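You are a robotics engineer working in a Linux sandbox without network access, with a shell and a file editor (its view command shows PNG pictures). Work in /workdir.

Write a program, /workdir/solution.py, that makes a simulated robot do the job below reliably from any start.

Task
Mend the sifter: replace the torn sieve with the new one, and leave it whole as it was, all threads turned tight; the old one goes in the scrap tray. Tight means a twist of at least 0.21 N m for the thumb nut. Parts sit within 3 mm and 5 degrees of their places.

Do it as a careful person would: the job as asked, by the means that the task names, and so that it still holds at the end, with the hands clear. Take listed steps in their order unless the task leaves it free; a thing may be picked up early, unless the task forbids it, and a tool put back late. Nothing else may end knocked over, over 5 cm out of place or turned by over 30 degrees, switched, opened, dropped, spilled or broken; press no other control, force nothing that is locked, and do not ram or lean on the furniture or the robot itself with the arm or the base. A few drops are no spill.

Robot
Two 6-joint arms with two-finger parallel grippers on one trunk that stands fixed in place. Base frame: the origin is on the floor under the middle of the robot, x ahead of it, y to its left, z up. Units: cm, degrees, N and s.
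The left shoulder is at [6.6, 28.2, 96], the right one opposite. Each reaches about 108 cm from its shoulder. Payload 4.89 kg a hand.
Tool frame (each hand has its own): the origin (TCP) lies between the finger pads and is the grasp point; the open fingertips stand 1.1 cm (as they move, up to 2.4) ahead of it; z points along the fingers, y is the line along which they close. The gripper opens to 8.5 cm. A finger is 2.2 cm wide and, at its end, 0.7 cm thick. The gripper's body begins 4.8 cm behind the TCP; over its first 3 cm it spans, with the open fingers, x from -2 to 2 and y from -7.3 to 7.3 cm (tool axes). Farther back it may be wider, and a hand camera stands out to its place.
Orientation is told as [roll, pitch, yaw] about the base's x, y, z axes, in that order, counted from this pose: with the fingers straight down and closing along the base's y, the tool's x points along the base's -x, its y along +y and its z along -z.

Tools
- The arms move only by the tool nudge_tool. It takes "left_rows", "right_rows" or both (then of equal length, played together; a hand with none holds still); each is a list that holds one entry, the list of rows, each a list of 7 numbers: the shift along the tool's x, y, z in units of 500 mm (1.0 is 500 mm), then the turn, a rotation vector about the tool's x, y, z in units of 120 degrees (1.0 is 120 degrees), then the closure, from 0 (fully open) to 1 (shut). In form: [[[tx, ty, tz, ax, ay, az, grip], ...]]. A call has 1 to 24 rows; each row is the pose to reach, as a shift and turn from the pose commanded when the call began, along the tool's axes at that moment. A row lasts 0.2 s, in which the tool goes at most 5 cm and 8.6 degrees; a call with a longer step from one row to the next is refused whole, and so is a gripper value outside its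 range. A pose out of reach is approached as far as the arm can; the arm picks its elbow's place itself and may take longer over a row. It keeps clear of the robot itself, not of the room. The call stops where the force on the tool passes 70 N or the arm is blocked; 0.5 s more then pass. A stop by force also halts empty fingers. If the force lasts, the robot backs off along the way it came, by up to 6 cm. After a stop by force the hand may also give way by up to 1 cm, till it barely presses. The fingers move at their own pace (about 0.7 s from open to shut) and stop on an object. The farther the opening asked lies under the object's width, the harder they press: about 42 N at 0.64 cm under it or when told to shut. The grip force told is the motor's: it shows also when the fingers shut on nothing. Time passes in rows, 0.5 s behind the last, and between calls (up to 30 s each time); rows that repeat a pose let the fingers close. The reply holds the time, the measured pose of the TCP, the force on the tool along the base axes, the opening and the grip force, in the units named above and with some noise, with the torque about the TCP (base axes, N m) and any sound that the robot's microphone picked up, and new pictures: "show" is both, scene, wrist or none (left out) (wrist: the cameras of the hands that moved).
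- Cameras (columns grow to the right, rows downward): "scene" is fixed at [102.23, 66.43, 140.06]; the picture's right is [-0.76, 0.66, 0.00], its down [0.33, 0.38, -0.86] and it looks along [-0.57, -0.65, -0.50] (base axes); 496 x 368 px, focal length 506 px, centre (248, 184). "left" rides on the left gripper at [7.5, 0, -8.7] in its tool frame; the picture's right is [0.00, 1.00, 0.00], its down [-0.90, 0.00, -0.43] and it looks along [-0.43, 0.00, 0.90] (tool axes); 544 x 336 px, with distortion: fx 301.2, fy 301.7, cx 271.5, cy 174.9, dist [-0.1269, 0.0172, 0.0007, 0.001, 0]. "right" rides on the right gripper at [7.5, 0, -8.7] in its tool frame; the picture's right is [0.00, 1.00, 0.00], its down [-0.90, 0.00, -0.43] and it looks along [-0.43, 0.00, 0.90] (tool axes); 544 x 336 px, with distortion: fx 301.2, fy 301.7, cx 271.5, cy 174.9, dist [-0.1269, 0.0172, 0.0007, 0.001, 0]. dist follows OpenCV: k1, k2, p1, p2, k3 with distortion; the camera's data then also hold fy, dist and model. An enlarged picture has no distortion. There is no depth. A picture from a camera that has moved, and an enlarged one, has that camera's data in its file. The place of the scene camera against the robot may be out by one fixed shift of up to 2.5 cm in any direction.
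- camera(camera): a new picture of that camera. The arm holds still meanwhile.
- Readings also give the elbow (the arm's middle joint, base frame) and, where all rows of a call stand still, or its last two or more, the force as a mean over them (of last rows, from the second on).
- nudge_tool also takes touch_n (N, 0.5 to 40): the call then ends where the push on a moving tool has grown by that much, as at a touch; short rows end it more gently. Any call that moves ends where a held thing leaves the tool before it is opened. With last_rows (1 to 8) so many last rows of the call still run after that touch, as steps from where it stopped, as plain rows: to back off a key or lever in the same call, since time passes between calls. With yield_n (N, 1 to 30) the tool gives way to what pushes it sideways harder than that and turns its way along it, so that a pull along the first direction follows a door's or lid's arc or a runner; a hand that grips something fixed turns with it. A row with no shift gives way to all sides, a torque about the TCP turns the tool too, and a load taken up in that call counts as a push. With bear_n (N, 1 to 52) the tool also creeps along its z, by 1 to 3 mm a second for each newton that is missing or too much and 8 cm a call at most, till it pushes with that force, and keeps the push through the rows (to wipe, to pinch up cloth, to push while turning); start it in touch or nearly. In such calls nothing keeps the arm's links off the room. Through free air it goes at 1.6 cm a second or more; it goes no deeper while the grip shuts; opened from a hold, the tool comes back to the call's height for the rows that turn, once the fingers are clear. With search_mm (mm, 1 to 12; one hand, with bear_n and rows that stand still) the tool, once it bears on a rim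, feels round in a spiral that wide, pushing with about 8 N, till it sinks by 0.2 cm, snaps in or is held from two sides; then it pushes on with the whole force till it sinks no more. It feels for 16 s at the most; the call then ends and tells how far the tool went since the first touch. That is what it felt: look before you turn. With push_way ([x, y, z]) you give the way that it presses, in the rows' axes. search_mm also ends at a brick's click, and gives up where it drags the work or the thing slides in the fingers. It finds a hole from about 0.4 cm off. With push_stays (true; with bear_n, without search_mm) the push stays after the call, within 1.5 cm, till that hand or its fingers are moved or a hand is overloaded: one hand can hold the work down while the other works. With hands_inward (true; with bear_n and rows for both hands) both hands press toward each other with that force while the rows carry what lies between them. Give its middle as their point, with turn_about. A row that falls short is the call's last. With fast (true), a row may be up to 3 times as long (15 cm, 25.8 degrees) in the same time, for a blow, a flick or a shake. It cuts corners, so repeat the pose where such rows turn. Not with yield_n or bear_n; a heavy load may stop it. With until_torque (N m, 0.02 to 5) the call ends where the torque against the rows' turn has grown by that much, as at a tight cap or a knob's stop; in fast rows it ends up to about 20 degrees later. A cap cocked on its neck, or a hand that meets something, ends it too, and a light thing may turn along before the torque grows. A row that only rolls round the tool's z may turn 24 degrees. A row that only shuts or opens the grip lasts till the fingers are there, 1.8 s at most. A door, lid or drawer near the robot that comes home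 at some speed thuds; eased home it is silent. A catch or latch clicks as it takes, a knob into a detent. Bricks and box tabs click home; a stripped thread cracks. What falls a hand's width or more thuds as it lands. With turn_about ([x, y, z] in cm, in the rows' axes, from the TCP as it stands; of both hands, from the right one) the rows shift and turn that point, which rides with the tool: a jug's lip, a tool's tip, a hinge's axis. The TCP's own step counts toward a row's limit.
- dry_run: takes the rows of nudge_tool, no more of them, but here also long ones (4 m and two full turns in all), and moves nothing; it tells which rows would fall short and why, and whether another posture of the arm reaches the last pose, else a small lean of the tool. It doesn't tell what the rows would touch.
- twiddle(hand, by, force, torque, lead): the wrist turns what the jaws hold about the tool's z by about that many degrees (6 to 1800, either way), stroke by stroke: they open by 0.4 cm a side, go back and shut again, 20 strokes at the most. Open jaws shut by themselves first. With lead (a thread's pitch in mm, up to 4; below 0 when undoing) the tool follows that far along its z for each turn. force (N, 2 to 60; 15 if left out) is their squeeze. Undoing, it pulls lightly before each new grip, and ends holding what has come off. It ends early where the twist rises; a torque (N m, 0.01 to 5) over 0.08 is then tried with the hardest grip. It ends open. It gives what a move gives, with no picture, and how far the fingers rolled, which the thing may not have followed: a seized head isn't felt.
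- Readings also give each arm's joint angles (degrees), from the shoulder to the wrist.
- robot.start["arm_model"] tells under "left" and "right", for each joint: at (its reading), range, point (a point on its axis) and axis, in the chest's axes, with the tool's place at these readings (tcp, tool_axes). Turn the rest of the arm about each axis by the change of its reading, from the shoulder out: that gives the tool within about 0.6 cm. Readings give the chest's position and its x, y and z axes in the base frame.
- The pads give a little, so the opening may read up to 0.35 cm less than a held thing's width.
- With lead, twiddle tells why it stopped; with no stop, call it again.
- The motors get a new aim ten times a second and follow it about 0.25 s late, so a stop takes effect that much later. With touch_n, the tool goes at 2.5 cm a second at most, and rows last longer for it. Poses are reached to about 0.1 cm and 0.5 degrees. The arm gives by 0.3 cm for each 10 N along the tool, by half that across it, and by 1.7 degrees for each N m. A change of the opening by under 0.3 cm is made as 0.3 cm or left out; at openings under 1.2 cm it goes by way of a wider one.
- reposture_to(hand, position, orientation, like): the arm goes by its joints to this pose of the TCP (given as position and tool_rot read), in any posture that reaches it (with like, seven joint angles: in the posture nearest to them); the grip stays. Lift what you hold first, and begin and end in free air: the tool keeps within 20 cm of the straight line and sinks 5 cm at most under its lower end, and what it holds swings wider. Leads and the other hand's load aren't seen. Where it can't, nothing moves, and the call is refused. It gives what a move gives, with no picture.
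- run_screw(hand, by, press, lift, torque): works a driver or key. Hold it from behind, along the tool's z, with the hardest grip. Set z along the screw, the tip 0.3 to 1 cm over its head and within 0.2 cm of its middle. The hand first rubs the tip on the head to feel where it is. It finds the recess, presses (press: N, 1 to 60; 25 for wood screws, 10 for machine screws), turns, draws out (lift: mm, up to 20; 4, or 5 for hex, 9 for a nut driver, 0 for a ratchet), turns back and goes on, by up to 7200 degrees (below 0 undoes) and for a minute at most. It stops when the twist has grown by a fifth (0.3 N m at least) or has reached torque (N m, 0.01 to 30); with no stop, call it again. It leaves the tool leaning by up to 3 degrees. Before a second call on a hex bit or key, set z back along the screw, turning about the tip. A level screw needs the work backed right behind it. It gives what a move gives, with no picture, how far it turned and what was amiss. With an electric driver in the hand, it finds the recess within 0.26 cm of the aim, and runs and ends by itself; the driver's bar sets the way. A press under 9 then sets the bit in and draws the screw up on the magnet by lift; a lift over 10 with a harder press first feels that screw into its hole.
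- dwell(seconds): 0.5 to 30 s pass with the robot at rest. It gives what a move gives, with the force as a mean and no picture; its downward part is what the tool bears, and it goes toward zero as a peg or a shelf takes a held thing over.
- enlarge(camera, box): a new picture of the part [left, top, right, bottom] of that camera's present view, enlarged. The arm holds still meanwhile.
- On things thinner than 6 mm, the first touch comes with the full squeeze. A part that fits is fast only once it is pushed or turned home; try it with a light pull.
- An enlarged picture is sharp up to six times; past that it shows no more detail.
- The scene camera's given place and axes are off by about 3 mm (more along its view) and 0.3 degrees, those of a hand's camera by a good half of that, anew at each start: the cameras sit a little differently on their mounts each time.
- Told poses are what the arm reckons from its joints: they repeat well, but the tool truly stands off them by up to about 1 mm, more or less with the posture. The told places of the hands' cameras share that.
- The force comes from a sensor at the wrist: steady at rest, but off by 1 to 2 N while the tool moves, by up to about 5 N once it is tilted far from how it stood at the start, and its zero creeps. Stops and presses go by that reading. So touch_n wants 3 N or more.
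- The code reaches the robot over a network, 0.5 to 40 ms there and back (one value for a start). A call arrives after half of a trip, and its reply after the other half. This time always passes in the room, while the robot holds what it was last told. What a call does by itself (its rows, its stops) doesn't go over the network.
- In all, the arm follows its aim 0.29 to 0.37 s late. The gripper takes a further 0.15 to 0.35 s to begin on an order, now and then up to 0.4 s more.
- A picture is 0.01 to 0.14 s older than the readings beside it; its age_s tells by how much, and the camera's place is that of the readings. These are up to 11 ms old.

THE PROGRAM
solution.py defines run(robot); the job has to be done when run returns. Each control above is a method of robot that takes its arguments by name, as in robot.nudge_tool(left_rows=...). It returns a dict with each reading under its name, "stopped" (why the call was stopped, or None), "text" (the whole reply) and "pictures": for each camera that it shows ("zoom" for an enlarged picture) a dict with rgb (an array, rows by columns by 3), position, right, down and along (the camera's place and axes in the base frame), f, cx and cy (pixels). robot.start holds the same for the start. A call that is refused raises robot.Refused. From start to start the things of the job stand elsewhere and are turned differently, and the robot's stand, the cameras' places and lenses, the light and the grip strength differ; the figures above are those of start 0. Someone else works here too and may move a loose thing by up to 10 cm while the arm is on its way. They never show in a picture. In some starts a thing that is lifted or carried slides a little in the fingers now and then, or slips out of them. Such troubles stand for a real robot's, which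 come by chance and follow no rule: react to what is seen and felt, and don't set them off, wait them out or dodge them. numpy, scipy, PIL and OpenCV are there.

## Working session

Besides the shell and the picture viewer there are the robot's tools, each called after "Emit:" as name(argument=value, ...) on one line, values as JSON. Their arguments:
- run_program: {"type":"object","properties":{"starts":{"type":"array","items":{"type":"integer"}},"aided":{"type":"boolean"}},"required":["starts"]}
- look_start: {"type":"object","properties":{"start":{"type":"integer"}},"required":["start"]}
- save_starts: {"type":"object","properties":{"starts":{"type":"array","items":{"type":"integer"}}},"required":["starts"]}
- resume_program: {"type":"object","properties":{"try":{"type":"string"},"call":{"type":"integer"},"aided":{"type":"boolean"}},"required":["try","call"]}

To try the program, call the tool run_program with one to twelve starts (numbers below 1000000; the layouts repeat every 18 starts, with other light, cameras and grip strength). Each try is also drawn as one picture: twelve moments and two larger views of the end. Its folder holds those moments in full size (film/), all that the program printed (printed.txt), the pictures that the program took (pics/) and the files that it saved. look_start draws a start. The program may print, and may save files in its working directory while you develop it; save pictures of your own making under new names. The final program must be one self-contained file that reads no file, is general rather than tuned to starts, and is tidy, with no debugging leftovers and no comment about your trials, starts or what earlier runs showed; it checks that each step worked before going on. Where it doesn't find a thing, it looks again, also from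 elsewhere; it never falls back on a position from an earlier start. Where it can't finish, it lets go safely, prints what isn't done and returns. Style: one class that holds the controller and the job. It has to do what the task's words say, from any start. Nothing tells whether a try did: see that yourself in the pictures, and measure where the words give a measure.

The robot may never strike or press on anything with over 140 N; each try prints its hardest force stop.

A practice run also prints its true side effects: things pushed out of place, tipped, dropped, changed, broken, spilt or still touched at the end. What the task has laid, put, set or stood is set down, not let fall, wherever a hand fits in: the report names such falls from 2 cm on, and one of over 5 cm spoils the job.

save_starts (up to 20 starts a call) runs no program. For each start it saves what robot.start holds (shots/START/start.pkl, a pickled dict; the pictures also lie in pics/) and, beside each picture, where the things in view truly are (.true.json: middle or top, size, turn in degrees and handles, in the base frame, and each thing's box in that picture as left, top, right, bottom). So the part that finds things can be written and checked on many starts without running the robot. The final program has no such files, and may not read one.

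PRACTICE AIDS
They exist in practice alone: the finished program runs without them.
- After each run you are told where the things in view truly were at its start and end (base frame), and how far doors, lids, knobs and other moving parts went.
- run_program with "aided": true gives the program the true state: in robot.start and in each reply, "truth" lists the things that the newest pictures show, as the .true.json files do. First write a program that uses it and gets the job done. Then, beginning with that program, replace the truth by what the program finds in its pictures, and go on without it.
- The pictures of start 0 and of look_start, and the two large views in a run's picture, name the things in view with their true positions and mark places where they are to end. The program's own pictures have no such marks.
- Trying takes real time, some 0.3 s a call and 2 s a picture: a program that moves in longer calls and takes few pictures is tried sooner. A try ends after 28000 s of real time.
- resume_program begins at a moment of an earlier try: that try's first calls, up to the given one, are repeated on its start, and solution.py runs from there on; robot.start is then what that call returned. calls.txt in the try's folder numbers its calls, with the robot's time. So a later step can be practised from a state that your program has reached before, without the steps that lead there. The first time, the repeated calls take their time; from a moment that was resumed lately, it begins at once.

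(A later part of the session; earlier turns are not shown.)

```bash
cd /workdir && cat src/4_finding.py src/5_planning.py
```

```text
    # ---- Finding things

    def _sweep(self):
        """Wide pictures from high over the working arm's side of the table."""
        for x, y, z in ((40, 40, 120), (62, 50, 118), (76, 30, 114), (58, 22, 120),
                        (44, 8, 120), (66, 0, 114)):
            self._travel(self._pose(x, y * self.arm.side, z), FULL_OPENING)
            yield self._picture()

    def _sight(self, thing, reach=1.5, from_here=False):
        """Bring a thing's pose up to date."""
        seen = self._observe(thing.shape, thing.pose) if from_here else None
        if seen is None:
            seen = self._inspect(thing.shape, thing.pose, reach)
        tolerance = 1.0 if self.arm.correction is None else 0.35
        if thing.mounted and (seen is None or self._apart(seen, thing.pose) > tolerance):
            self._sight_stand()
            seen = self._inspect(thing.shape, thing.pose)
        if seen is None:
            thing.lost = not thing.mounted
            raise InterruptedError(f"the {thing.name} is not where it was")
        thing.pose = seen

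    def _confirm(self, part, place, tolerance):
        """Check that a part lies where it was set down."""
        seen = self._observe(part.shape, place)
        if seen is None or self._apart(seen, place) > tolerance:
            seen = self._inspect(part.shape, place)
        part.pose, part.lost = place if seen is None else seen, seen is None
        if seen is None or self._apart(seen, place) > tolerance:
            raise InterruptedError(f"the {part.name} is not seen in its place")

    def _search(self, thing):
        """Find a thing that was dropped or moved: round where it last was, then anywhere."""
        near = self._at_height(self._resting(thing.pose), TABLE + thing.shape.height)
        tried = []

        def views():
            for height, turn in ((28, 0), (36, 120), (36, 120)):
                self._take_stance(thing.shape, near, height, turn)
                yield self._picture()
            for arm in sorted(self.arms, key=lambda arm: arm is not self.arm):
                if arm is self.arm or not self.held:
                    self._use(arm)
                    yield from self._sweep()

        for view in views():
            for shape, pose in self._glimpses(view, thing):
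                if all(norm((pose - other)[:3, 2:] * (5, 1)) > 2.0 for other in tried):
                    if self._examine(thing, shape, pose):
                        return
                    tried.append(pose)
        raise RuntimeError(f"the {thing.name} is nowhere to be seen")

    def _glimpses(self, view, thing):
        """How a picture may show a thing on the table or on the sifter, the likeliest first."""
        floors = [(self._centre_of(view, TABLE), min(0.7 * (view.pose[2, 3] - TABLE), 35)),
                  (self._pose(*thing.pose[:2, 3], TABLE), HEAP_REACH)]
        floors += [(self._at_height(self.stand, self._top_part().seat[2, 3] - depth), HEAP_REACH)
                   for depth in (0.7, 3.5)]
        fits = [(self._apart(pose, thing.pose) / 100 - support, shape, pose)
                for shape in thing.lies for floor, reach in floors for pose, support in
                self._detect(view, shape, self._pose(z=shape.height) @ floor, reach, True)
                if not self._is_another(thing, pose)]
        return [(shape, pose) for _, shape, pose in sorted(fits, key=lambda fit: fit[0])
                if any(self._posture(arm, self._resting(pose)).spare > -12 for arm in self.arms)]

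    def _top_part(self):
        return next(thing for thing in self.things if thing.mounted and thing.seat[0, 3] == 0)

    def _is_another(self, thing, pose):
        """Whether a sighting is of a known thing that looks alike, as the lid's knob does a nut."""
        return any(math.dist(other.pose[:3, 3], pose[:3, 3]) < 2.0 for other in self.things
                   if other is not thing and other is not self.held
                   and (abs(other.shape.radius - thing.shape.radius) < 0.1
                        or other is self.lid and thing is not self.bar))

    def _examine(self, thing, shape, near):
        """Look closely at what may be a lost thing, and if it is, note how it lies."""
        floor = near[2, 3] - shape.height
        floor = TABLE if floor < TABLE + 2.5 else floor
        guesses = [(lie, self._at_height(self._resting(near), floor + lie.height))
                   for lie in thing.lies] + [(shape, near)] * bool(near[2, 2] < 0.97)
        for turn in (0, 120):
            self._take_stance(shape, near, 9, turn)
            view = self._picture(self._apply(near, self._hull(shape, 2.0)))
            fits = [(support + 0.1 * (lie is self.shapes["upturned nut"]), lie, pose)
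                    for lie, guess in guesses
                    for pose, support in self._detect(view, lie, guess, 2.0, True)
                    if support >= BEYOND_DOUBT and not self._is_another(thing, pose)]
            if fits:
                _, thing.shape, thing.pose = max(fits, key=lambda fit: fit[0])
                thing.lost = False
                return True
        return False

    def _rod_mark(self, nut):
        """What shows at the top of a nut's rod, and its pose."""
        if nut.mounted:
            return nut.shape, nut.pose
        shape = self.shapes["rod in bar" if self.bar.mounted else "bare rod"]
        return shape, self._at_height(self.stand @ nut.seat, ROD_TOP)

    def _sight_stand(self):
        """Bring the stand's pose up to date from its two rods."""
        for turn in (0, 120, 120, 120):
            ends = [self._inspect(*self._rod_mark(nut)) for nut in self.nuts]
            stand = self._pair(*([] if end is None else [(end, 1)] for end in ends))
            if stand is not None:
                return self._set_stand(stand)
            top = self._top_part()
            self._take_stance(top.shape, top.pose, 16, turn)
            view = self._picture()
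            for middle, _ in self._detect(view, top.shape, self.stand @ top.seat, 14)[:1]:
                stand = self._pair(*(
                    [fit for fit in self._detect(view, shape, self._at_height(middle, end[2, 3]), 9)
                     if abs(self._apart(fit[0], middle) - ROD_OFFSET) < 0.6]
                    for shape, end in map(self._rod_mark, self.nuts)))
                self._set_stand(self._at_height(middle, 0) if stand is None else stand)
        raise InterruptedError("the rods of the stand are not in sight")

    def _pair(self, firsts, seconds):
        """The stand's pose from the best two sightings that lie as far apart as its rods."""
        axis = (1, 0) if self.stand is None else self.stand[:2, 0]
        pairs = [(p + q, a[:2, 3], b[:2, 3]) for a, p in firsts for b, q in seconds
                 if abs(self._apart(a, b) - 2 * ROD_OFFSET) < 0.6 and (b - a)[:2, 3] @ axis >= 0]
        if not pairs:
            return None
        _, a, b = max(pairs, key=lambda pair: pair[0])
        return self._pose(*(a + b) / 2, yaw=math.degrees(math.atan2(*(b - a)[::-1])))

    def _set_stand(self, stand):
        self.stand = stand
        for thing in self.things:
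            if thing.mounted:
                z = (thing.seat if thing.pose is None else thing.pose)[2, 3]
                thing.pose = self._at_height(stand @ thing.seat, z)

    def _inspect(self, shape, near, reach=1.5):
        """The pose of a thing close to where it is expected, from one of two sides; or None."""
        for turn in (0, 90):
            self._take_stance(shape, near, 2 + 2 * reach, turn)
            if (seen := self._observe(shape, near, reach)) is not None:
                return seen
        return None

    def _observe(self, shape, near, reach=1.5):
        """The pose of a thing close to where it is expected, from where the hand is; or None."""
        view = self._picture(self._apply(near, self._hull(shape, reach)))
        seen = self._detect(view, shape, near, reach)
        return seen[0][0] if seen and seen[0][1] >= CLEARLY_SEEN else None

    def _gauge(self, resting=False):
        """Measure how the held part lies in the fingers.

        While it still rests, its height and tilt are known. What the picture is out by then is
        taken off all later measurements.
        """
        part, hand = self.held, self._hand()
        expected = hand @ inv(self.grip) @ inv(self.bias)
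        view = self._picture(self._apply(expected, self._hull(part.shape, 0.6)), hide_held=False)
        freedom = (0.3, 0.1, 0.3, 1.5, 3.0, 1.0)
        pose, support = self._fit(view, part.shape, expected, freedom)
        if support < BEYOND_DOUBT + 0.04:
            slides = itertools.product((0, -0.5, 0.5), (0, -0.6, 0.6), (0, -8, 8))
            starts = [expected @ self._pose(x=x, z=z, pitch=pitch) for x, z, pitch in slides]
            pose, support = self._best_fit(view, part.shape, starts, freedom)
        if support < BEYOND_DOUBT:
            return
        if resting:
            error = self._values(inv(part.pose) @ self._along_ray(view, pose, part.pose[2, 3]))
            self.bias = inv(pose) @ part.pose @ self._pose(*error[:3], yaw=error[5])
        self.grip = inv(pose @ self.bias) @ hand

    def _calibrate(self, thing):
        """Find how the camera sits on its mount, from views of one thing from all round."""
        arm = self.arm
        self._travel(self._hover(self._hand()), FULL_OPENING)
        self._sight(thing)
        toward = (arm.base - thing.pose[:3, 3]) * (1, 1, 0)
        heading = self._posture(arm, thing.pose).heading
        cameras, pixels = [], []
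        for back, height, turn in ((3.5, 6, 150), (8, 12, 110), (3.5, 6, 50),
                                   (3.5, 6, -50), (8, 12, -110), (3.5, 6, -150)):
            position = thing.pose[:3, 3] + back * toward / norm(toward) + (0, 0, height)
            self._travel(self._within_reach(self._pose(*position, yaw=heading + turn)))
            view = self._picture(self._apply(thing.pose, self._hull(thing.shape, 1.0)))
            for pose, _ in self._detect(view, thing.shape, thing.pose, 1.0)[:1]:
                cameras.append(view)
                pixels.append(self._project(view, pose[:3, 3]))
        if len(cameras) < 4:
            raise InterruptedError(f"the {thing.name} shows in too few pictures")

        def errors(unknown):
            point = thing.pose[:3, 3] + (*unknown[6:], 0)
            misses = [unknown[:6] / (0.2, 0.2, 0.5, 0.2, 0.2, 0.2)]
            for camera, pixel in zip(cameras, pixels):
                moved = SimpleNamespace(**{**vars(camera),
                                           "pose": camera.pose @ self._pose(*unknown[:6])})
                misses.append((self._project(moved, point) - pixel)
                              / self._scale(camera, thing.pose) / 0.015)
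            return np.concatenate(misses)

        result = least_squares(errors, np.zeros(8), loss="soft_l1", f_scale=2.0)
        if np.abs(result.fun).max() > 10:
            raise InterruptedError(f"the views of the {thing.name} disagree")
        arm.correction = self._pose(*result.x[:6])

    def _map_table(self, views):
        """For each cell of the table's plane, the distance to its edge or to anything foreign."""
        cells, wood, seen = self._cells(), 0, 0
        stand = np.concatenate([self._apply(self._at_height(self.stand, z), self._ring(9.5)[0]
                                            * (1, 0.6, 1)) for z in (TABLE, NUT_TOP)])
        for view in views:
            self._mask(view, stand)
            pixels = self._project(view, cells)
            wood += self._sample(self._coloured(view, WOOD), pixels)
            seen += self._sample(view.free, pixels)
        bare = np.uint8((wood > 0.45 * seen) & (seen > 0.5))
        known = [self._columns(thing, thing.pose) for thing in (self.new, self.tray)]
        for x, y, radius, _ in np.concatenate([self._stand_columns(), *known]):
            bare[norm(cells[..., :2] - (x, y), axis=-1) < radius + 1.5] = 1
        bare = cv2.morphologyEx(bare, cv2.MORPH_CLOSE, np.ones((3, 3), np.uint8))
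        self.table_room = cv2.distanceTransform(bare, cv2.DIST_L2, 5) - 0.5

    @staticmethod
    def _cells():
        x, y = (corner + np.arange(size) for corner, size in zip(MAP_CORNER, MAP_SIZE))
        return np.stack(np.meshgrid(x, y, [TABLE]), axis=-1)[:, :, 0]

    # ---- Planning

    def _choices(self, part, steepest=35):
        """The arms and grips that may be used on a part: upright, or leaning for more reach."""
        leans = [lean for lean in (0, 8, -8, 16, -16, 25, -25, 35, -35) if abs(lean) <= steepest]
        return [(arm, self._make_grip(part.shape, lean, yaw, way)) for lean in leans
                for arm in self.arms for yaw in (0, 180)
                for way in ((1, -1) if part.shape.pinch[0] else (1,))]

    def _make_grip(self, shape, lean=0, yaw=0, way=1):
        """A grip that leans about the closing line and keeps the fingertips off the table."""
        side, depth = shape.pinch
        angle = math.radians(abs(lean))
        lowest = (FINGERTIP - PINCH) * math.cos(angle) + FINGER_WIDTH / 2 * math.sin(angle)
        depth = max(depth, lowest + 0.1 - shape.height)
        return self._pose(y=way * side, z=depth, pitch=lean) @ self._pose(z=PINCH, yaw=yaw)

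    def _turns(self, pose, period):
        """A pose turned by every multiple of a period; any turn will do for a round thing."""
        return [pose @ self._pose(yaw=yaw) for yaw in range(0, 360, period or 20)]

    def _plan(self, part, places, choices):
        """The easiest arm, grip and reading of the part's pose for a move to one of the places."""
        sources = [part.pose] if part.mounted else self._turns(part.pose, part.shape.period)
        best, plan = -math.inf, None
        for arm, grip in choices:
            lean = math.degrees(math.acos(min(1, grip[2, 2])))
            cost = lean / 3 + 3 * (arm is not self.arm)
            if 10 - cost > best and not (part.mounted and lean > 10):
                end, _ = self._easiest(arm, part, grip, places)
                start, source = self._easiest(arm, part, grip, sources, 1.5)
                if start + end - cost > best:
                    best, plan = start + end - cost, (arm, grip, source)
        return plan

    def _easiest(self, arm, part, grip, poses, bonus=0.0):
        """Score and pose of the easiest of a part's poses; the first one gets a bonus."""
        twist = self._posture(self.arm, self._hand()).twist
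        scores = [self._ease(arm, pose @ grip, part) - bonus * (index > 0)
                  - abs(self._posture(arm, pose @ grip).twist - twist) / 300
                  for index, pose in enumerate(poses)]
        return max(scores), poses[int(np.argmax(scores))]

    def _plan_turning(self, nut):
        """The arm, grip and range of yaws that give the longest strokes on a nut's rod."""
        plans = []
        for arm, lean in itertools.product(self.arms, (0, 8, -8)):
            grip = self._make_grip(nut.lies[0], lean)
            seat = self.stand @ nut.seat
            yaws = self._posture(arm, seat).heading + np.arange(-160, 161, 10)
            usable = [self._ease(arm, self._with_yaw(seat, yaw) @ grip, nut) > -math.inf
                      for yaw in yaws]
            for good, run in itertools.groupby(zip(usable, yaws), key=lambda pair: pair[0]):
                run = [yaw for _, yaw in run]
                if good and run[-1] - run[0] >= 80:
                    merit = run[-1] - run[0] - 10 * abs(lean) + (arm is self._nearest_arm(self.lid))
                    plans.append(SimpleNamespace(arm=arm, grip=grip, low=run[0], high=run[-1],
                                                 span=run[-1] - run[0], trim=np.zeros(3),
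                                                 merit=merit))
        if not plans:
            raise RuntimeError(f"the {nut.name} is out of reach")
        return max(plans, key=lambda plan: plan.merit)

    def _nearest_arm(self, thing):
        """The first arm, unless only the other one has the thing within easy reach."""
        where = (self.stand if thing.mounted or thing.pose is None else thing.pose)[:2, 3]
        return min(self.arms, key=lambda arm: max(EASY_REACH, math.dist(arm.base[:2], where)))

    def _reserve(self, part, arms):
        """Choose a spot of bare table for a part, near the stand and in reach of the arms."""
        cells = self._cells()[..., :2]
        room = self.table_room
        taken = [self._columns(other, pose) for other in self.things if other is not part
                 for pose in (other.pose, other.spot) if pose is not None]
        for x, y, radius, _ in np.concatenate([self._stand_columns(), *taken]):
            room = np.minimum(room, norm(cells - (x, y), axis=-1) - radius)
        distance = norm(cells - self.stand[:2, 3], axis=-1)
        cost = distance - 1.2 * np.minimum(self.table_room - part.shape.radius, 12)
        for arm in arms:
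            cost += 10 * np.maximum(norm(cells - arm.base[:2], axis=-1) - EASY_REACH, 0)
        best, part.spot = -math.inf, None
        for yaw in range(0, part.shape.period or 1, 15):
            axis = self._pose(yaw=yaw)[:2, 0]
            margin = np.min([self._sample(room, cells - MAP_CORNER + x * axis)
                             for x in part.shape.centres], axis=0) - part.shape.radius
            merit = np.where((distance > 18) & (margin > 2), 4 * np.minimum(margin, 4) - cost,
                             -math.inf)
            if merit.max() > best:
                best, cell = merit.max(), cells.reshape(-1, 2)[merit.argmax()]
                part.spot = self._pose(*cell, TABLE + part.shape.height, yaw=yaw)
        if part.spot is None:
            raise RuntimeError(f"there is no room on the table for the {part.name}")

    def _block(self, part):
        """Give up a part's spot for good."""
        away = norm(self._cells()[..., :2] - part.spot[:2, 3], axis=-1)
        self.table_room, part.spot = np.minimum(self.table_room, away), None

    def _take_stance(self, shape, pose, height, turn):
        """Go where the camera sees a thing past the fingers and whatever they hold."""
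        roll, pitch, yaw = self._values(self._hand())[3:]
        tilt = (roll, pitch) if self.held else (0, 0)
        camera = self._camera(self.arm.lens, self.arm.mount, np.eye(4))
        points = self._apply(pose, self._hull(shape, 0.3))
        twist = self._posture(self.arm, self._hand()).twist
        best, stance = -math.inf, None
        for change, x, y in itertools.product(range(-180, 180, 30), (-4, 0, 6, 14),
                                              (0, -4, 4, -8, 8, -13, 13)):
            hand = self._with_yaw(pose, yaw + turn + change) @ self._pose(-x, -y, height, *tilt)
            offset = (hand @ self.arm.mount - pose)[:2, 3]
            cost = (abs(change) / 60 + math.hypot(x + 2, y) / 8
                    + norm(pose[:2, 2] - offset / max(norm(offset), 20)) * 8 * norm(pose[:2, 2]))
            if 10 - cost > best:
                hand = self._hover(hand)
                posture = self._posture(self.arm, hand)
                shown = self._sample(camera.free, self._project(camera, self._apply(
                    inv(hand), points))).mean()
                merit = 10 * shown - cost - abs(posture.twist - twist) / 300
                if posture.spare > 0.5 and abs(posture.twist) < WRIST_RANGE and merit > best:
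                    best, stance = merit, hand
        if stance is not None:
            self._travel(stance)

    def _within_reach(self, pose, spare=1.0):
        """A safe pose at or above the given one, drawn toward the arm as far as need be."""
        toward = (self.arm.base - pose[:3, 3]) * (1, 1, 0)
        while self._posture(self.arm, self._hover(pose)).spare < spare:
            pose = self._pose(*0.3 * toward / norm(toward)) @ pose
        return self._hover(pose)

    def _ease(self, arm, pose, part):
        """How comfortably a hand works on a part at a pose, up to 5; minus infinity if it can't."""
        posture = self._posture(arm, pose)
        if posture.spare < 0.3 or abs(posture.twist) > WRIST_RANGE or pose[2, 2] < 0.45:
            return -math.inf
        spare = self._posture(arm, self._hover(pose, arm=arm, part=part)).spare
        spheres = self._spheres(posture, pose, part.shape.opening)
        columns = [self._columns(other, other.pose) for other in self.things
                   if other is not part and other is not self.tray and other.pose is not None
                   and (other.seat is None or not other.mounted or not self._covers(other, part))]
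        gap, dip = self._gaps(spheres, np.concatenate([self._stand_columns(), *columns]))
        clearance = np.min(gap[dip > 0], initial=2.5)
        if spare < 0.3 or clearance < 0.4 or min(spheres[:, 2] - spheres[:, 3]) < TABLE - 0.2:
            return -math.inf
        snags = sum(math.dist(pose[:3, 3], snag[:3, 3]) < 2.0
                    and abs(pose[:3, 1] @ snag[:3, 1]) > 0.85 for snag in self.snags)
        return min(spare, 2.5) + clearance - 15 * abs(pose[2, 1]) - 3 * snags

    @staticmethod
    def _covers(other, part):
        """Whether a thing has to come off before a part of the sifter can be handled."""
        return other.seat[2, 3] > part.seat[2, 3]

    def _hover(self, pose, arm=None, part=None):
        """The given pose, raised as far as the hand and its load need to move sideways."""
        spheres = self._spheres(self._posture(arm or self.arm, pose), pose, 4.0)
        part = part or self.held
        if part:
            shape = part.shape
            load = (pose @ inv(self.grip) if part is self.held
                    else self._resting(pose) @ inv(self._make_grip(shape)))
            bottom = self._apply(load, self._hull(shape, 0.0))[:, 2].min()
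            extent = shape.radius + shape.pinch[0] + max(shape.centres)
            spheres = np.r_[spheres, [(*pose[:2, 3], bottom + extent, extent)]]
        columns = [(0, 0, math.inf, TABLE + 4.0)]
        if self.stand is not None:
            columns.append((*self.stand[:2, 3], ROD_OFFSET + 1.5, NUT_TOP))
        gap, dip = self._gaps(spheres, np.array(columns))
        return self._pose(z=max(0.0, (dip + 1.0 - 3 * np.maximum(gap - 2.0, 0)).max())) @ pose

    @staticmethod
    def _gaps(spheres, columns):
        """For each sphere and upright column, their level gap and how far the top overlaps."""
        gap = norm(spheres[:, None, :2] - columns[:, :2], axis=-1) - spheres[:, 3:] - columns[:, 2]
        return gap, columns[:, 3] - spheres[:, 2:3] + spheres[:, 3:]

    def _spheres(self, posture, pose, opening):
        """The hand, its camera and the forearm as rows of x, y, z and radius."""
        spheres = [(-7.5, 0, 10, 3.0), (0, 0, 11, 4.6), (0, 0, 17, 4.6), (0, 0, HAND_LENGTH, 4.5)]
        for side in (-1, 1):
            spheres += [(0, side * (opening / 2 + 0.2), 1.1 - FINGERTIP, 1.1),
                        (0, side * (opening / 2 + 1.5), 2.5, 1.8), (0, side * 4.5, 6.5, 2.5)]
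        spheres = np.array(spheres)
        return np.r_[np.c_[self._apply(pose, spheres[:, :3]), spheres[:, 3]],
                     np.c_[posture.links, np.full(len(posture.links), 4.5)]]

    def _columns(self, thing, pose):
        """A thing as rows of x, y, radius and top."""
        centres = self._apply(pose, [(x, 0, 0) for x in thing.shape.centres])
        return np.insert(centres, 2, thing.shape.radius, axis=1)

    def _stand_columns(self):
        columns = np.array([(side * x, 0, radius, top) for side in (-1, 1) for x, radius, top
                            in ((4.0, 8.9, TABLE + 1.8), (ROD_OFFSET, 0.8, ROD_TOP - 0.8))])
        columns[:, :2] = self._apply(self.stand, columns[:, :3] * (1, 1, 0))[:, :2]
        return columns

    @staticmethod
    def _posture(arm, pose):
        """Spare reach, heading, wrist twist and points along the forearm for a hand's pose."""
        up = pose[:3, 2]
        wrist = pose[:3, 3] + HAND_LENGTH * up - arm.base
        heading = math.atan2(wrist[1], wrist[0]) + arm.side * math.asin(
            min(1, ARM_OFFSET / math.hypot(*wrist[:2])))
        across = np.array([-math.sin(heading), math.cos(heading), 0])
        forward = np.cross(across, up)
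        bend = wrist - WRIST_LINK * forward / norm(forward)
        end = bend + arm.side * ARM_OFFSET * across
        length = norm(end)
        along = min(UPPER_ARM, (UPPER_ARM ** 2 - FOREARM ** 2 + length ** 2) / (2 * length))
        rise = math.sqrt(UPPER_ARM ** 2 - along ** 2)
        elbow = (end * along + np.cross(end, across) * rise) / length
        return SimpleNamespace(
            spare=UPPER_ARM + FOREARM - length, heading=math.degrees(heading),
            twist=math.degrees(math.atan2(-forward @ pose[:3, 1], forward @ pose[:3, 0])),
            links=arm.base + np.r_[np.linspace(bend, end, 3), np.linspace(end, elbow, 7)[1:]])
```

```bash
cd /workdir && cat src/6_motion.py src/7_vision.py src/8_geom.py
```

```text
    # ---- Motion

    def _use(self, arm):
        if arm is not self.arm:
            self._travel(self.arm.home)
            self.arm = arm

    def _travel(self, goal, opening=None):
        """Go to a pose over everything on the way, turning the way that the wrist allows."""
        hand = self._hand()
        start, end = self._values(hand), self._values(goal)
        first, last = self._posture(self.arm, hand), self._posture(self.arm, goal)
        turn = last.twist - first.twist + last.heading - first.heading
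        end[5] = start[5] + turn + self._wrap(end[5] - start[5] - turn)
        step = 3.0 if self.held else 4.5
        count = math.ceil(max(norm((end - start)[:3]) / step, norm((end - start)[3:]) / 7.5, 1))
        path = [self._within_reach(self._pose(*values), 0.15)
                for values in np.linspace(start, end, count + 1)]
        if path[0][2, 3] > start[2] + 1.0:
            self._follow(path[:1], step, hold=0)
        if opening and not self.held:
            self.arm.opening = opening
        if stopped := self._follow([*path[1:], goal], step, hold=2):
            raise InterruptedError(stopped)

    def _follow(self, path, step=4.0, hold=1, **options):
        """Go straight from the measured pose through the given ones. Returns why it stopped."""
        hand, poses = self._hand(), []
        for start, end in itertools.pairwise([hand, *path]):
            shift = (end - start)[:3, 3]
            turn = Rotation.from_matrix(start[:3, :3].T @ end[:3, :3]).as_rotvec()
            count = math.ceil(max(norm(shift) / step, math.degrees(norm(turn)) / 8) - 0.02)
            for share in np.linspace(0, 1, max(count, 1) + 1)[1:]:
                pose = self._pose(*shift * share) @ start
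                pose[:3, :3] = start[:3, :3] @ Rotation.from_rotvec(turn * share).as_matrix()
                poses.append(inv(hand) @ pose)
        return self._play(poses + poses[-1:] * hold, **options)

    def _set_opening(self, opening):
        self.arm.opening = opening
        self._play([np.eye(4)] * 2)

    def _play(self, poses, **options):
        """Move through poses given in the hand's own frame. Returns why it stopped, if it did."""
        origin, closure = np.eye(4), 1 - self.arm.opening / FULL_OPENING
        for first in range(0, len(poses), 24):
            rows, turn = [], np.zeros(3)
            for pose in poses[first:first + 24]:
                local = TOOL_AXES @ inv(origin) @ pose @ TOOL_AXES
                last, turn = turn, Rotation.from_matrix(local[:3, :3]).as_rotvec(degrees=True)
                if norm(turn - last) > 180:
                    turn *= 1 - 360 / norm(turn)
                rows.append(np.r_[local[:3, 3] / 50, turn / 120, closure].round(7).tolist())
            origin = pose
            self.state = self.robot.nudge_tool(**{f"{self.arm.name}_rows": [rows]}, **options)
            if self.held and not self._grips(self.held):
                part, self.held = self.held, None
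                part.pose, part.mounted, part.lost = self._hand(), False, True
                raise InterruptedError(f"the {part.name} has slipped out of the fingers")
            if self.state["stopped"]:
                break
        return self.state["stopped"]

    def _reading(self, name):
        return self.state[f"{self.arm.name}_{name}"]

    def _hand(self):
        return self._pose(*self._reading("position"), *self._reading("tool_rot"))

    # ---- Pictures

    def _picture(self, points=None, hide_held=True):
        """A picture from the working hand's camera, enlarged round the given points if it pays."""
        arm, hand = self.arm, self._hand()
        camera = self._camera(arm.lens, hand @ arm.mount, hand)
        size = np.array(camera.free.shape[::-1])
        pixels = np.array([(0, 0), size]) if points is None else self._project(camera, points)
        low, high = (pixels.min(0) - 6).clip(0, size - 40), (pixels.max(0) + 6).clip(40, size)
        if all(high - low < 0.75 * size):
            box = np.r_[low, np.maximum(high, low + 40)].astype(int).tolist()
            picture = self.robot.enlarge(camera=arm.name, box=box)["pictures"]["zoom"]
        else:
            picture = self.robot.camera(camera=arm.name)["pictures"][arm.name]
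        view = self._camera(picture, self._camera_pose(picture), hand, hide_held)
        rgb = picture["rgb"].astype(np.float32) / 255
        view.image = rgb / rgb.mean()
        view.hsv = cv2.cvtColor(cv2.GaussianBlur(rgb, (0, 0), 1.2), cv2.COLOR_RGB2HSV)
        view.hsv[..., 0] = self._wrap(view.hsv[..., 0])
        return view

    @staticmethod
    def _camera_pose(picture):
        pose = np.eye(4)
        pose[:3] = np.c_[picture["right"], picture["down"], picture["along"], picture["position"]]
        return pose

    def _camera(self, lens, told, hand, hide_held=True):
        """A calibrated camera, with a mask of what the fingers and their load leave free."""
        view = SimpleNamespace(
            pose=told if self.arm.correction is None else told @ self.arm.correction,
            focal=np.array([lens["f"], lens.get("fy", lens["f"])]),
            centre=np.array([lens["cx"], lens["cy"]]), dist=lens.get("dist", np.zeros(5)),
            free=np.ones(lens["rgb"].shape[:2], np.uint8))
        inner = self._reading("grip_width") / 2
        tip = FINGERTIP - (inner / 3.9) ** 3
        for side in (-1, 1):
            for half, ys, zs in ((1.15, (inner - 0.05, inner + 1.0), (-tip, 2.0)),
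                                 (1.3, (inner + 0.3, inner + 2.0), (0.8, 3.0)),
                                 (1.5, (inner + 0.8, 7.5), (3.0, 5.0))):
                box = [(x, side * y, z) for x in (-half, half) for y in ys for z in zs]
                self._mask(view, self._apply(hand, box))
        if self.held and hide_held:
            self._mask(view, self._apply(hand @ inv(self.grip), self._hull(self.held.shape, 0.2)))
        return view

    def _centre_of(self, view, z):
        """The place at a height that the middle of a picture shows."""
        return self._along_ray(view, self._pose(*view.pose[:3, 3] + view.pose[:3, 2]), z)

    def _along_ray(self, view, pose, z):
        """A pose moved along the line of sight to a height."""
        ray = pose[:3, 3] - view.pose[:3, 3]
        return self._pose(*ray * (z - pose[2, 3]) / ray[2]) @ pose

    def _at_known_height(self, view, shape, pose, z):
        """A fitted pose moved to a height, along the line of sight to what shows of the thing."""
        shown = self._outline(view, shape, pose)[2]
        middle = self._pose(*shape.edges[0][shown].sum(0) / max(shown.sum(), 1))
        return self._along_ray(view, pose @ middle, (pose @ middle - pose)[2, 3] + z) @ inv(middle)

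    def _mask(self, view, points):
        outline = cv2.convexHull(np.int32(self._project(view, points).clip(-9999, 9999)))
        cv2.fillConvexPoly(view.free, outline, 0)

    @staticmethod
    def _project(view, points):
        local = (points - view.pose[:3, 3]) @ view.pose[:3, :3]
        depth = np.maximum(local[..., 2], 0.5)
        x, y = local[..., 0] / depth, local[..., 1] / depth
        k1, k2, p1, p2, k3 = view.dist
        r2 = x * x + y * y
        radial = 1 + r2 * (k1 + r2 * (k2 + r2 * k3))
        return view.centre + view.focal * np.stack(
            [x * radial + 2 * p1 * x * y + p2 * (r2 + 2 * x * x),
             y * radial + 2 * p2 * x * y + p1 * (r2 + 2 * y * y)], axis=-1)

    @staticmethod
    def _sample(image, pixels):
        """Values of an image at the given pixels, and zero outside it."""
        grid = np.float32(pixels).clip(-9, 9999).reshape(-1, 2)
        padded = np.resize(grid, (len(grid) // 1024 + 1, 1024, 2))
        values = cv2.remap(np.float32(image), padded, None, cv2.INTER_LINEAR)
        return values.reshape(-1, *image.shape[2:])[:len(grid)].reshape(
            pixels.shape[:-1] + image.shape[2:])

    @staticmethod
    def _coloured(view, colour):
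        return (cv2.inRange(view.hsv, *np.float32(colour)) > 0) & (view.free > 0)

    @staticmethod
    def _scale(view, pose):
        """Pixels to a centimetre at a place."""
        return view.focal[0] / math.dist(view.pose[:3, 3], pose[:3, 3])

    @staticmethod
    def _gradients(view, blur):
        """The colour gradients to the right and downward, scaled to the height of a step."""
        image = cv2.GaussianBlur(view.image, (0, 0), blur)
        return [cv2.Sobel(image, -1, *order, scale=blur * 0.31) for order in ((1, 0), (0, 1))]

    def _edge_strength(self, gradients, pixels, normals, length=0.0):
        """Squared contrast across the given normals, and in all directions together.

        Taking the mean over a length of each edge leaves out fine patterns like a sieve's mesh.
        """
        along = normals[..., ::-1] * (1, -1)
        stretch = np.array([pixels + t * along for t in np.linspace(-0.5, 0.5, 7 if length else 1)
                            * length])
        gx, gy = (self._sample(gradient, stretch).mean(0) for gradient in gradients)
        across = gx * normals[..., :1] + gy * normals[..., 1:]
        return (across ** 2).mean(-1), (gx ** 2 + gy ** 2).mean(-1)

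    def _outline(self, view, shape, poses):
        """Pixels, normals and visibility of a shape's edge points at one pose or at many."""
        points = self._apply(poses, shape.edges[0])
        tangents, facing = (part @ poses[..., :3, :3].swapaxes(-1, -2) for part in shape.edges[1:])
        pixels = self._project(view, points)
        along = self._project(view, points + 0.01 * tangents) - pixels
        normals = along[..., ::-1] * (1, -1) / (norm(along, axis=-1)[..., None] + 1e-9)
        shown = (facing * (view.pose[:3, 3] - points)).sum(-1) >= 0
        return pixels, normals, shown & (self._sample(view.free, pixels) > 0.99)

    def _fit(self, view, shape, start, freedom, slack=None):
        """Pull a shape onto a picture's edges.

        freedom gives the expected error of start along and about its own axes (zero holds it).
        Returns the pose and the share of the outline that the picture bears out.
        """
        scale, free = self._scale(view, start), np.flatnonzero(freedom)
        gradients = self._gradients(view, max(0.8, 0.02 * scale))
        noise, prior = max(0.6, 0.02 * scale), np.diag(np.take(freedom, free) ** -2.0)
        change, probe = np.zeros(6), np.diag([0.01] * 3 + [0.1] * 3)
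        for shrink in (1.0, 1.0, 0.7, 0.5, 0.35, 0.25, 0.25):
            reach = max(2.5, (slack or 2 * shape.step) * scale * shrink)
            pose = start @ self._pose(*change)
            pixels, normals, shown = self._outline(view, shape, pose)
            offsets = np.arange(-math.ceil(reach) - 1, math.ceil(reach) + 2)
            across, total = self._edge_strength(
                gradients, pixels[:, None] + offsets[:, None] * normals[:, None], normals[:, None],
                2 * shape.step * scale)
            height = np.sqrt(across)
            before, middle, after = height[:, :-2], height[:, 1:-1], height[:, 2:]
            peaks = (middle > before) & (middle >= after) & (across > 0.7 * total)[:, 1:-1]
            merit = peaks * np.minimum(middle, 0.4) * np.exp(-(offsets[1:-1] / reach) ** 2)
            best = np.arange(len(pixels)), merit.argmax(1)
            bend = np.minimum(before - 2 * middle + after, -1e-9)[best]
            error = offsets[1:-1][best[1]] + ((before - after)[best] / (2 * bend)).clip(-1, 1)
            strength = middle[best] * peaks[best] * shown
            weight = strength ** 2 / (strength ** 2 + 0.01) / (1 + (2.5 * error / reach) ** 2)
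            weight *= 20 / len(pixels) / noise ** 2
            nudged = np.array([start @ self._pose(*(change + probe[k])) for k in free])
            moved = self._project(view, self._apply(nudged, shape.edges[0])) - pixels
            slope = (moved * normals).sum(-1) / probe[free, free][:, None]
            change[free] += np.linalg.solve((slope * weight) @ slope.T + prior,
                                            (slope * weight) @ error - prior @ change[free])
        borne_out = (strength > 0.04) & (np.abs(error) < max(1.2, 0.07 * scale))
        return start @ self._pose(*change), borne_out.sum() / max(shown.sum(), 0.5 * len(shown))

    def _detect(self, view, shape, near, reach, askew=False):
        """Things of a shape within reach of a pose, the clearest first.

        They are taken to have its height and tilt, unless they may lie askew.
        """
        found, turn = [], 5.0 if shape.period else 0
        for start, step in self._candidates(view, shape, near, reach, askew):
            z = start[2, 3]
            starts = [self._along_ray(view, start, z + error)
                      for error in ((0, -0.6, 0.6) if self.arm.correction is None else (0,))]
            if askew and shape is self.shapes["nut on edge"]:
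                starts.append(start @ self._pose(x=-0.7, yaw=180))
            pose, support = self._best_fit(view, shape, starts, (1, 1, 0.3, 0, 0, turn), 2 * step)
            found.append((self._at_known_height(view, shape, pose, z), support))
            if askew:
                fit = start, 0.0
                for spread in (1.0, 0.6, 0.4, 0.25)[:4 if reach < 3 else 2]:
                    starts = [self._along_ray(view, fit[0], fit[0][2, 3] + 1.3 * spread * rise)
                              @ self._pose(0, 0, 0, *np.multiply(tilt, spread))
                              for rise in (0, 1, -1) for tilt in TILTS]
                    fit = self._best_fit(view, shape, starts, (1, 1, 1.5, 10, 10, turn),
                                         3 * step * spread)
                lead = 0.1 if abs(fit[0][2, 3] - z) < 0.5 else 0.0
                on_table = math.isclose(z, TABLE + shape.height)
                if fit[1] > support + (lead if on_table else -0.03) and fit[0][2, 2] > 0.56:
                    found[-1] = fit
        return sorted((fit for fit in found if fit[1] >= GLIMPSED), key=lambda fit: -fit[1])

    def _best_fit(self, view, shape, starts, freedom, slack=None):
        """The best fit from several starts, of which the first is the likeliest.

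        A middling fit may have caught on a neighbouring edge, so it is shaken a little.
        """
        def best(fits):
            return max(fits, key=lambda fit: fit[1] + 0.04 * (fit is fits[0]))

        fit = best([self._fit(view, shape, start, freedom, slack) for start in starts])
        shakes = self._ring(shape.step, count=6)[0] if 0.4 < fit[1] < 0.88 else []
        return best([fit] + [self._fit(view, shape, fit[0] @ self._pose(*shake), freedom,
                                       0.6 * shape.step) for shake in shakes])

    def _candidates(self, view, shape, near, reach, askew):
        """The poses on a grid round a pose that suit a picture best, and the grid's step."""
        step = max(shape.step, 1.2 / self._scale(view, near), reach / 130)
        line = np.arange(-reach, reach + step, step)
        shifts = np.stack(np.meshgrid(line, line, [0]), axis=-1).reshape(-1, 3)
        if askew and (shape.radius < 4 or reach == HEAP_REACH):
            shifts = shifts[self._sample(self.table_room, (near[:3, 3] + shifts)[:, :2]
                                         - MAP_CORNER) > 0]
        coloured = self._coloured(view, shape.colour)
        gradients = self._gradients(view, max(0.8, 0.6 * step * self._scale(view, near)))
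        scores, best = np.full(len(shifts), -1.0), np.zeros((len(shifts), 4, 4))
        for attitude in self._attitudes(shape, reach, askew):
            probes = shifts[:, None] + self._apply(near @ attitude, shape.probes)
            colour = self._sample(coloured, self._project(view, probes)).mean(1)
            likely = np.flatnonzero(colour > 0.6)
            for first in range(0, len(likely), 4000):
                batch = likely[first:first + 4000]
                poses = np.tile(near @ attitude, (len(batch), 1, 1))
                poses[:, :3, 3] += shifts[batch]
                pixels, normals, shown = self._outline(view, shape, poses)
                across, total = self._edge_strength(gradients, pixels, normals)
                score = ((2 * across - total) / (total + 0.02) * shown).mean(1)
                better = score > scores[batch]
                best[batch[better]], scores[batch[better]] = poses[better], score[better]
        for _ in range(6):
            if scores.max(initial=0) < 0.1:
                break
            index = scores.argmax()
            yield best[index], step
            scores[norm(shifts - shifts[index], axis=1) < 0.5 * shape.radius + step] = -1

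    def _attitudes(self, shape, reach, askew):
        """The turns in which to look for a shape, and for a lost sieve or lid the tilts too."""
        step = 30 // (shape.radius + max(shape.centres))
        turns = min(shape.period / 2, 180 if askew else 6 * reach) // step
        for turn in np.arange(-turns, turns + 1):
            yield self._pose(yaw=turn * step)
        if askew and reach == HEAP_REACH and shape.radius > 4:
            for tilt, yaw in itertools.product((25, 45), range(0, 360, 20)):
                angle = math.radians(tilt)
                rise = shape.radius * math.sin(angle) - shape.height * (1 - math.cos(angle))
                yield self._pose(z=rise, pitch=tilt, yaw=yaw)

    # ---- Geometry

    @staticmethod
    def _pose(x=0.0, y=0.0, z=0.0, roll=0.0, pitch=0.0, yaw=0.0):
        pose = np.eye(4)
        pose[:3, :3] = Rotation.from_euler("xyz", (roll, pitch, yaw), degrees=True).as_matrix()
        pose[:3, 3] = x, y, z
        return pose

    @staticmethod
    def _values(pose):
        """The six numbers that _pose takes."""
        return np.r_[pose[:3, 3], Rotation.from_matrix(pose[:3, :3]).as_euler("xyz", degrees=True)]

    @staticmethod
    def _apply(pose, points):
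        return np.asarray(points) @ pose[..., :3, :3].swapaxes(-1, -2) + pose[..., None, :3, 3]

    @staticmethod
    def _apart(first, second):
        """Level distance between two poses."""
        return math.dist(first[:2, 3], second[:2, 3])

    @staticmethod
    def _wrap(angle):
        return (angle + 180.0) % 360.0 - 180.0

    @staticmethod
    def _at_height(pose, z):
        pose = pose.copy()
        pose[2, 3] = z
        return pose

    def _with_yaw(self, pose, yaw):
        """An upright pose at the same place."""
        return self._pose(*pose[:3, 3], yaw=yaw)

    @staticmethod
    def _ring(radius, z=0.0, count=36, x=0.0, facing=0):
        """Points, tangents and the side from which each shows (outward 1, inward -1, any 0)."""
        angle = np.linspace(0, 2 * np.pi, count, endpoint=False) + 0.1
        out = np.c_[np.cos(angle), np.sin(angle), np.zeros(count)]
        return np.array([out * radius + (x, 0, z), np.cross((0, 0, 1), out), out * facing])

    @staticmethod
    def _rectangle(half_x, half_y, corner, spacing):
        """The straight parts of a level rectangle, laid out as in _ring."""
        rows = []
        for along, length, width in (((1, 0, 0), half_x, half_y), ((0, 1, 0), half_y, half_x)):
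            along, across = np.array(along), np.cross((0, 0, 1), along)
            for t in np.linspace(corner - length, length - corner, round(2 * length / spacing)):
                rows += [(along * t + across * side, along, (0, 0, 0)) for side in (-width, width)]
        return np.array(rows).swapaxes(0, 1)

    def _make_shapes(self):
        """What each kind of thing looks like, the room that it takes and how it is gripped."""
        ring, rectangle = self._ring, self._rectangle

        def shape(edges, probes, colour, step, radius, height, period=0, centres=(0.0,), **more):
            return SimpleNamespace(
                edges=np.concatenate(edges, axis=1), probes=probes[0], colour=colour, step=step,
                radius=radius, height=height, period=period, centres=centres, **more)

        def nut(edges, probes, height, depth, period=0, **lie):
            return shape(edges, probes, GREY, 0.12, 1.5, height, period, pinch=(0.0, depth),
                         width=2.95, squeeze=2.6, opening=4.6, lie=self._pose(**lie))

        rim = [ring(5.02, 0, 48), ring(4.76, 0, 48), ring(4.68, -3.15, 48, facing=-1)]
        wall = dict(pinch=(4.85, -1.25), width=0.4, squeeze=0.0, opening=2.5)
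        tip = [ring(0.275, 0, 24), ring(0.4, -0.125, 24, facing=-1)]
        holes = [ring(0.48, 0, 24, x) for x in (-ROD_OFFSET, ROD_OFFSET)]
        arcs = [ring(radius, z, facing=1) @ self._pose(pitch=-90)[:3, :3]
                for radius, z in ((1.49, 0.2), (1.49, -0.9), (0.9, -1.4))]
        ends = [np.array([[(x, y, 0)], [(1, 0, 0)], [(0, 0, 0)]]) for y in (-1.49, 1.49)
                for x in np.linspace(-0.75, 0.05, 6)]
        for edge in arcs + ends:
            edge[0] -= (0, 0, 1.49)
        return {
            "nut": nut([ring(1.49), ring(0.415, 0, 24), ring(1.47, -1.1, 24, facing=1)],
                       ring(0.95, 0, 8), 1.6, -0.6),
            "nut on edge": nut(arcs + ends, ring(0.4, -0.1, 8, -0.35), 2.98, -1.49, 360,
                               x=0.2, z=-1.49, pitch=90),
            "upturned nut": nut([ring(1.49, -0.5), ring(0.9), ring(0.42, -0.1, 24),
                                 ring(1.47, -1.6, 24, facing=1)],
                                ring(0.95, -0.3, 8), 1.6, -0.75, z=-1.6, pitch=180),
            "bar": shape([rectangle(9.5, 1.3, 0.3, 0.8), *holes], ring(0.6, 0, 6), PALE, 0.25,
                         2.0, 1.4, 180, (-8.0, -4.0, 0.0, 4.0, 8.0),
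                         pinch=(0.0, -0.5), width=2.65, squeeze=2.15, opening=4.6),
            "lid": shape([ring(1.47, -0.05), ring(4.98, -2.15, 48)], ring(0.8, 0, 8), GREY, 0.2,
                         5.05, 3.0, pinch=(0.0, -0.8), width=3.0, squeeze=2.5, opening=4.8),
            "sieve": shape(rim, ring(1.5, -3.0, 8), GREY, 0.2, 5.0, 3.9, **wall),
            "torn sieve": shape(rim, ring(2.5, -3.0, 8), DULL, 0.2, 5.0, 3.9, **wall),
            "tray": shape([rectangle(7.5, 7.5, 1.5, 1.0)], ring(3.5, -2.6, 8), RED, 0.4,
                          9.5, 3.0, 90),
            "bare rod": shape([*tip, ring(0.76, -2.3, 24)], ring(0.1, 0, 3), GREY, 0.06, 0.8, 2.3),
            "rod in bar": shape([*tip, ring(0.5, -0.9, 24, facing=1)], ring(0.1, 0, 3), GREY,
                                0.06, 0.8, 0.9),
        }

    def _hull(self, shape, margin):
        """Points round the top and the bottom of a shape, in its own frame."""
        return np.concatenate([self._ring(shape.radius + margin, z, 12, x)[0]
                               for x in shape.centres for z in (0.0, -shape.height)])


def run(robot):
    SifterMender(robot).run()
```

```bash
cd /workdir && cat dev/ed.py | head -40; cat dev/trace.py | head -120
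```

```text
import glob
def rep(old,new,count=1):
    hits=[(p,open(p).read()) for p in sorted(glob.glob('/workdir/src/*.py'))]
    hits=[(p,s) for p,s in hits if old in s]
    n=sum(s.count(old) for p,s in hits)
    assert n and (count==0 or n==count),(n,old)
    for p,s in hits: open(p,'w').write(s.replace(old,new))
def method(name,new):
    """replace a whole method (with its decorator)"""
    import re
    for p in sorted(glob.glob('/workdir/src/*.py')):
        s=open(p).read()
        m=re.search(r'(    @staticmethod\n)?    def '+name+r'\(.*?(?=\n    @staticmethod\n|\n    def |\n\ndef |\Z)',s,re.S)
        if m:
            tail=s[m.end():]
            new=new.strip('\n')
            body=(new+'\n'+('\n' if not tail else '')) if new else ''
            open(p,'w').write(s[:m.start()]+body+(tail if new else tail[1:])); return
    raise KeyError(name)


# ======== dev tracer ========
import pickle as _pk, time as _tm, traceback as _tb
import builtins as _bi
def print(*a):
    with open('log.txt', 'a') as f: _bi.print(*a, file=f)
    if not str(a[0]).startswith((' ', 'Done')): _bi.print(*a)
_N = [0]; _D = [0]; _TR = {}
def _f(m, a):
    if isinstance(a, np.ndarray) and a.shape == (4, 4):
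        v = m._values(a); return '<%.2f %.2f %.2f|%.1f %.1f %.1f>' % tuple(v)
    if isinstance(a, SimpleNamespace):
        if hasattr(a, 'name'): return a.name
        if hasattr(a, 'edges'): return [k for k, v in m.shapes.items() if v is a][0]
        if hasattr(a, 'low'): return '%s[%.0f,%.0f]' % (a.arm.name, a.low, a.high)
        return 'view%s' % getattr(a, 'n', '')
    if isinstance(a, (list, tuple)): return '(' + ','.join(_f(m, b) for b in a[:3]) + ')'
    if isinstance(a, (float, np.floating)): return '%.2f' % a
    return str(a)[:70]
def _wrapm(name, extra=None):
    old = getattr(SifterMender, name)
    def new(m, *a, **k):
        r = old(m, *a, **k)
        print('  %6.1f c%d %s(%s) -> %s %s' % (m.state['time'], m.robot.calls, name[1:], ' '.join(_f(m, b) for b in a), _f(m, r), extra(m) if extra else ''))
        return r
    setattr(SifterMender, name, new)
def _st(m):
    return '%s F%s T%s w%.2f/%.0f' % (_f(m, m._hand()), m._reading('contact_force'), m._reading('ft_torque')[2], m._reading('grip_width'), m._reading('grip_force'))
for _n in ('_close_on', '_turn', '_lower', '_set_down', '_lift', '_is_caught', '_regrip'): _wrapm(_n, _st)
_wrapm('_detect'); _wrapm('_release', _st); _wrapm('_confirm'); _wrapm('_set_stand'); _wrapm('_tip_over')
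_wrapm('_reserve', lambda m: [_f(m, t.spot) for t in m.things if t.spot is not None][-9:] if 0 else '')
_wrapm('_calibrate', lambda m: np.round(m._values(m.arm.correction), 3))
_og = SifterMender._gauge
def _gauge(m, resting=False):
    g = m.grip; fits = []; of = m._fit
    m._fit = lambda *a, **k: (fits.append(of(*a, **k)), fits[-1])[1]
    _og(m, resting); del m._fit
    print('  %6.1f GAUGE %s %s q%.2f/%.2f w%.2f v%d %s' % (m.state['time'], m.held.name, _f(m, g @ inv(m.grip)), fits[0][1], max(f[1] for f in fits), m._reading('grip_width'), _N[0] - 1, 'bias' + _f(m, m.bias) if resting else ''))
SifterMender._gauge = _gauge
_op = SifterMender._picture
def _picture(m, points=None, hide_held=True):
    v = _op(m, points, hide_held); v.n = _N[0]; _N[0] += 1
    _pk.dump(dict(pic=m.robot.pic, pose=v.pose, free=v.free, hand=m._hand(), arm=m.arm.name, cal=m.arm.correction is not None, held=m.held and m.held.name, grip=m.grip, width=m._reading('grip_width'), truth=m.robot.truth), open('v%03d.pkl' % v.n, 'wb'))
    return v
SifterMender._picture = _picture
_od = SifterMender._detect
def _detect(m, view, shape, near, reach, askew=False):
    r = _od(m, view, shape, near, reach, askew)
    _TR.setdefault('det', []).append((view.n, _f(m, shape), near, reach, r)); _pk.dump(_TR, open('trace.pkl', 'wb'))
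    return r
SifterMender._detect = _detect
_oa = SifterMender._attempt
def _attempt(m, title, *a):
    d = {k: v for k, v in vars(m).items() if k != 'robot'}
    _pk.dump(d, open('ck%d.pkl' % m.robot.calls, 'wb')); print('  CK', m.robot.calls, title)
    return _oa(m, title, *a)
SifterMender._attempt = _attempt
def _restore(robot, path):
    m = SifterMender.__new__(SifterMender); d = _pk.load(open(path, 'rb')); vars(m).update(d)
    m.robot = _R(robot); m.robot.calls = int(path.split('ck')[-1][:-4]); m.state = {**m.state, **robot.start}
    old, m.shapes = m.shapes, m._make_shapes()
    m.bias = np.eye(4); m.snags = []
    for t in m.things:
        k = [k for k, v in old.items() if v is t.shape][0]; t.shape = m.shapes[k]; t.lost = False
        t.lies = [m.shapes[n] for n in (NUT_LIES if 'nut' in k else [k])]
    return m
def _tru(m, *names):
    return ' '.join('%s(%s y%d t%d)' % (x['name'].split()[0][:5], ' '.join(map(str, x['centre'])), x['yaw'], x['tilt']) for x in _TR['truth'][-1][2] if 'centre' in x and any(n in x['name'] for n in names))
class _R:
    def __init__(s, r): s.r = r; s.start = r.start; s.Refused = r.Refused; s.calls = 0; s.truth = None
    def __getattr__(s, n):
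        def call(**k):
            o = getattr(s.r, n)(**k); s.calls += 1
            if o.get('pictures'): s.pic = list(o['pictures'].values())[0]; s.truth = o.get('truth')
            if o.get('truth'): _TR.setdefault('truth', []).append((s.calls, {k: v for k, v in o.items() if k.endswith(('_position', '_tool_rot', 'contact_force', 'ft_torque', 'grip_width')) or k == 'time'}, o['truth']))
            odd = [l for l in o['text'].split('\n') if not l.startswith(('right_', 'left_', 'chest', 'time', 'left joints', 'right joints')) and 'as was asked' not in l and 'amount asked' not in l]
            if odd and n == 'nudge_tool': print('      c%d NOTE' % s.calls, [l[:200] for l in odd])
            return o
        return call
_os = SifterMender._search
def _search(m, t):
    k = {'cla': 'clamp', 'lid': 'sieve lid', 'tor': 'torn', 'upp': 'red', 'new': 'new', 'scr': 'tray'}.get(t.name[:3], 'nut'); t0 = _tm.time(); n0 = _N[0]
    try: _os(m, t)
    finally: print('  FOUND' if not t.lost else '  NOTFOUND', t.name, _f(m, t.shape), _f(m, t.pose), 'views %d-%d' % (n0, _N[0] - 1), '%.0fs' % (_tm.time() - t0), _tru(m, k) if 'truth' in _TR else '')
SifterMender._search = _search
def run(robot):
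    m = SifterMender(_R(robot))
    try: m.run()
    except Exception: print(_tb.format_exc())
    _TR.update(room=m.table_room); _pk.dump(_TR, open('trace.pkl', 'wb'))
```

```bash
cd /workdir && ls; ls runs 2>/dev/null | tail -15; cat mk.sh; cat dev/rep.py
```

```text
dev
lg.sh
mk.sh
mont.py
pics
runs
shots
solution.py
src
start0
summ.py
033_start3011
034_start2024
035_start2024
036_start3010
036_start3012
036_start3013
036_start3014
036_start3015
036_start3016
036_start3017
036_start3018
036_start3019
036_start3020
036_start3021
036_start3022
#!/bin/sh
cd /workdir; cat src/*.py > solution.py; [ "$1" = dev ] && cat dev/trace.py $2 >> solution.py; python -c "import ast;ast.parse(open('solution.py').read())"; wc -l solution.py
"""short report on runs: messages, weak detections, odd gauges, moved things"""
import sys,re,pickle,glob,os,numpy as np
for pat in sys.argv[1:]:
  for d in sorted(glob.glob(f'/workdir/runs/{pat}*')):
    L=open(d+'/log.txt').read().split('\n'); out=[]
    for l in L:
        l2=l.strip().replace('0.0 0.0 ','')
        if l.startswith(('Trying','Giving','Trace','While')) or 'NOTE' in l or 'FOUND' in l or 'DROP' in l or 'tip_over' in l: out.append(l2[:200])
        elif 'GAUGE' in l:
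            v=[float(x) for x in re.findall(r'-?\d+\.\d+',l.split('<')[1])]
            if max(map(abs,v[:3]))>.28 or max(map(abs,v[3:6]))>1.8 or v[7]<.76: out.append(l2)
        elif ' detect(' in l and not re.search(r' (35 False|14 False|9 False|True)\) ->',l):
            q=re.findall(r'>,([\d.]+)\)',l)
            if not q or float(q[0])<.74: out.append(l2[:130])
        elif ' set_down(' in l:
            g=float(re.search(r'-> (-?[\d.]+)',l).group(1))
            if abs(g)>.22: out.append(l2[:130])
        elif 'calibrate(' in l: out.append(l2.split('-> None')[1])
    tw=re.findall(r'twist of ([\d.]+)','\n'.join(L)); print('==',os.path.basename(d),'done',sum(l.startswith('Done') for l in L),'twist',tw)
    for o in out[:int(os.environ.get('N',25))]: print('  ',o)
    T=pickle.load(open(d+'/trace.pkl','rb')).get('truth',[]); last={}
    for c,t,tr in T:
        for x in tr:
            if 'centre' in x and x['name'] not in ('thumb nut','banana leaf'):
                p=np.array(x['centre']); n=x['name']
                if n in last and abs(p[2]-last[n][0][2])<.15 and abs(x['foot_top_z'][0]-76)<.12 and np.hypot(*(p-last[n][0])[:2])>1.2: print('   MOVED',n,last[n],p,c,x['yaw'])
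                last[n]=(p,c,x['yaw'])
```

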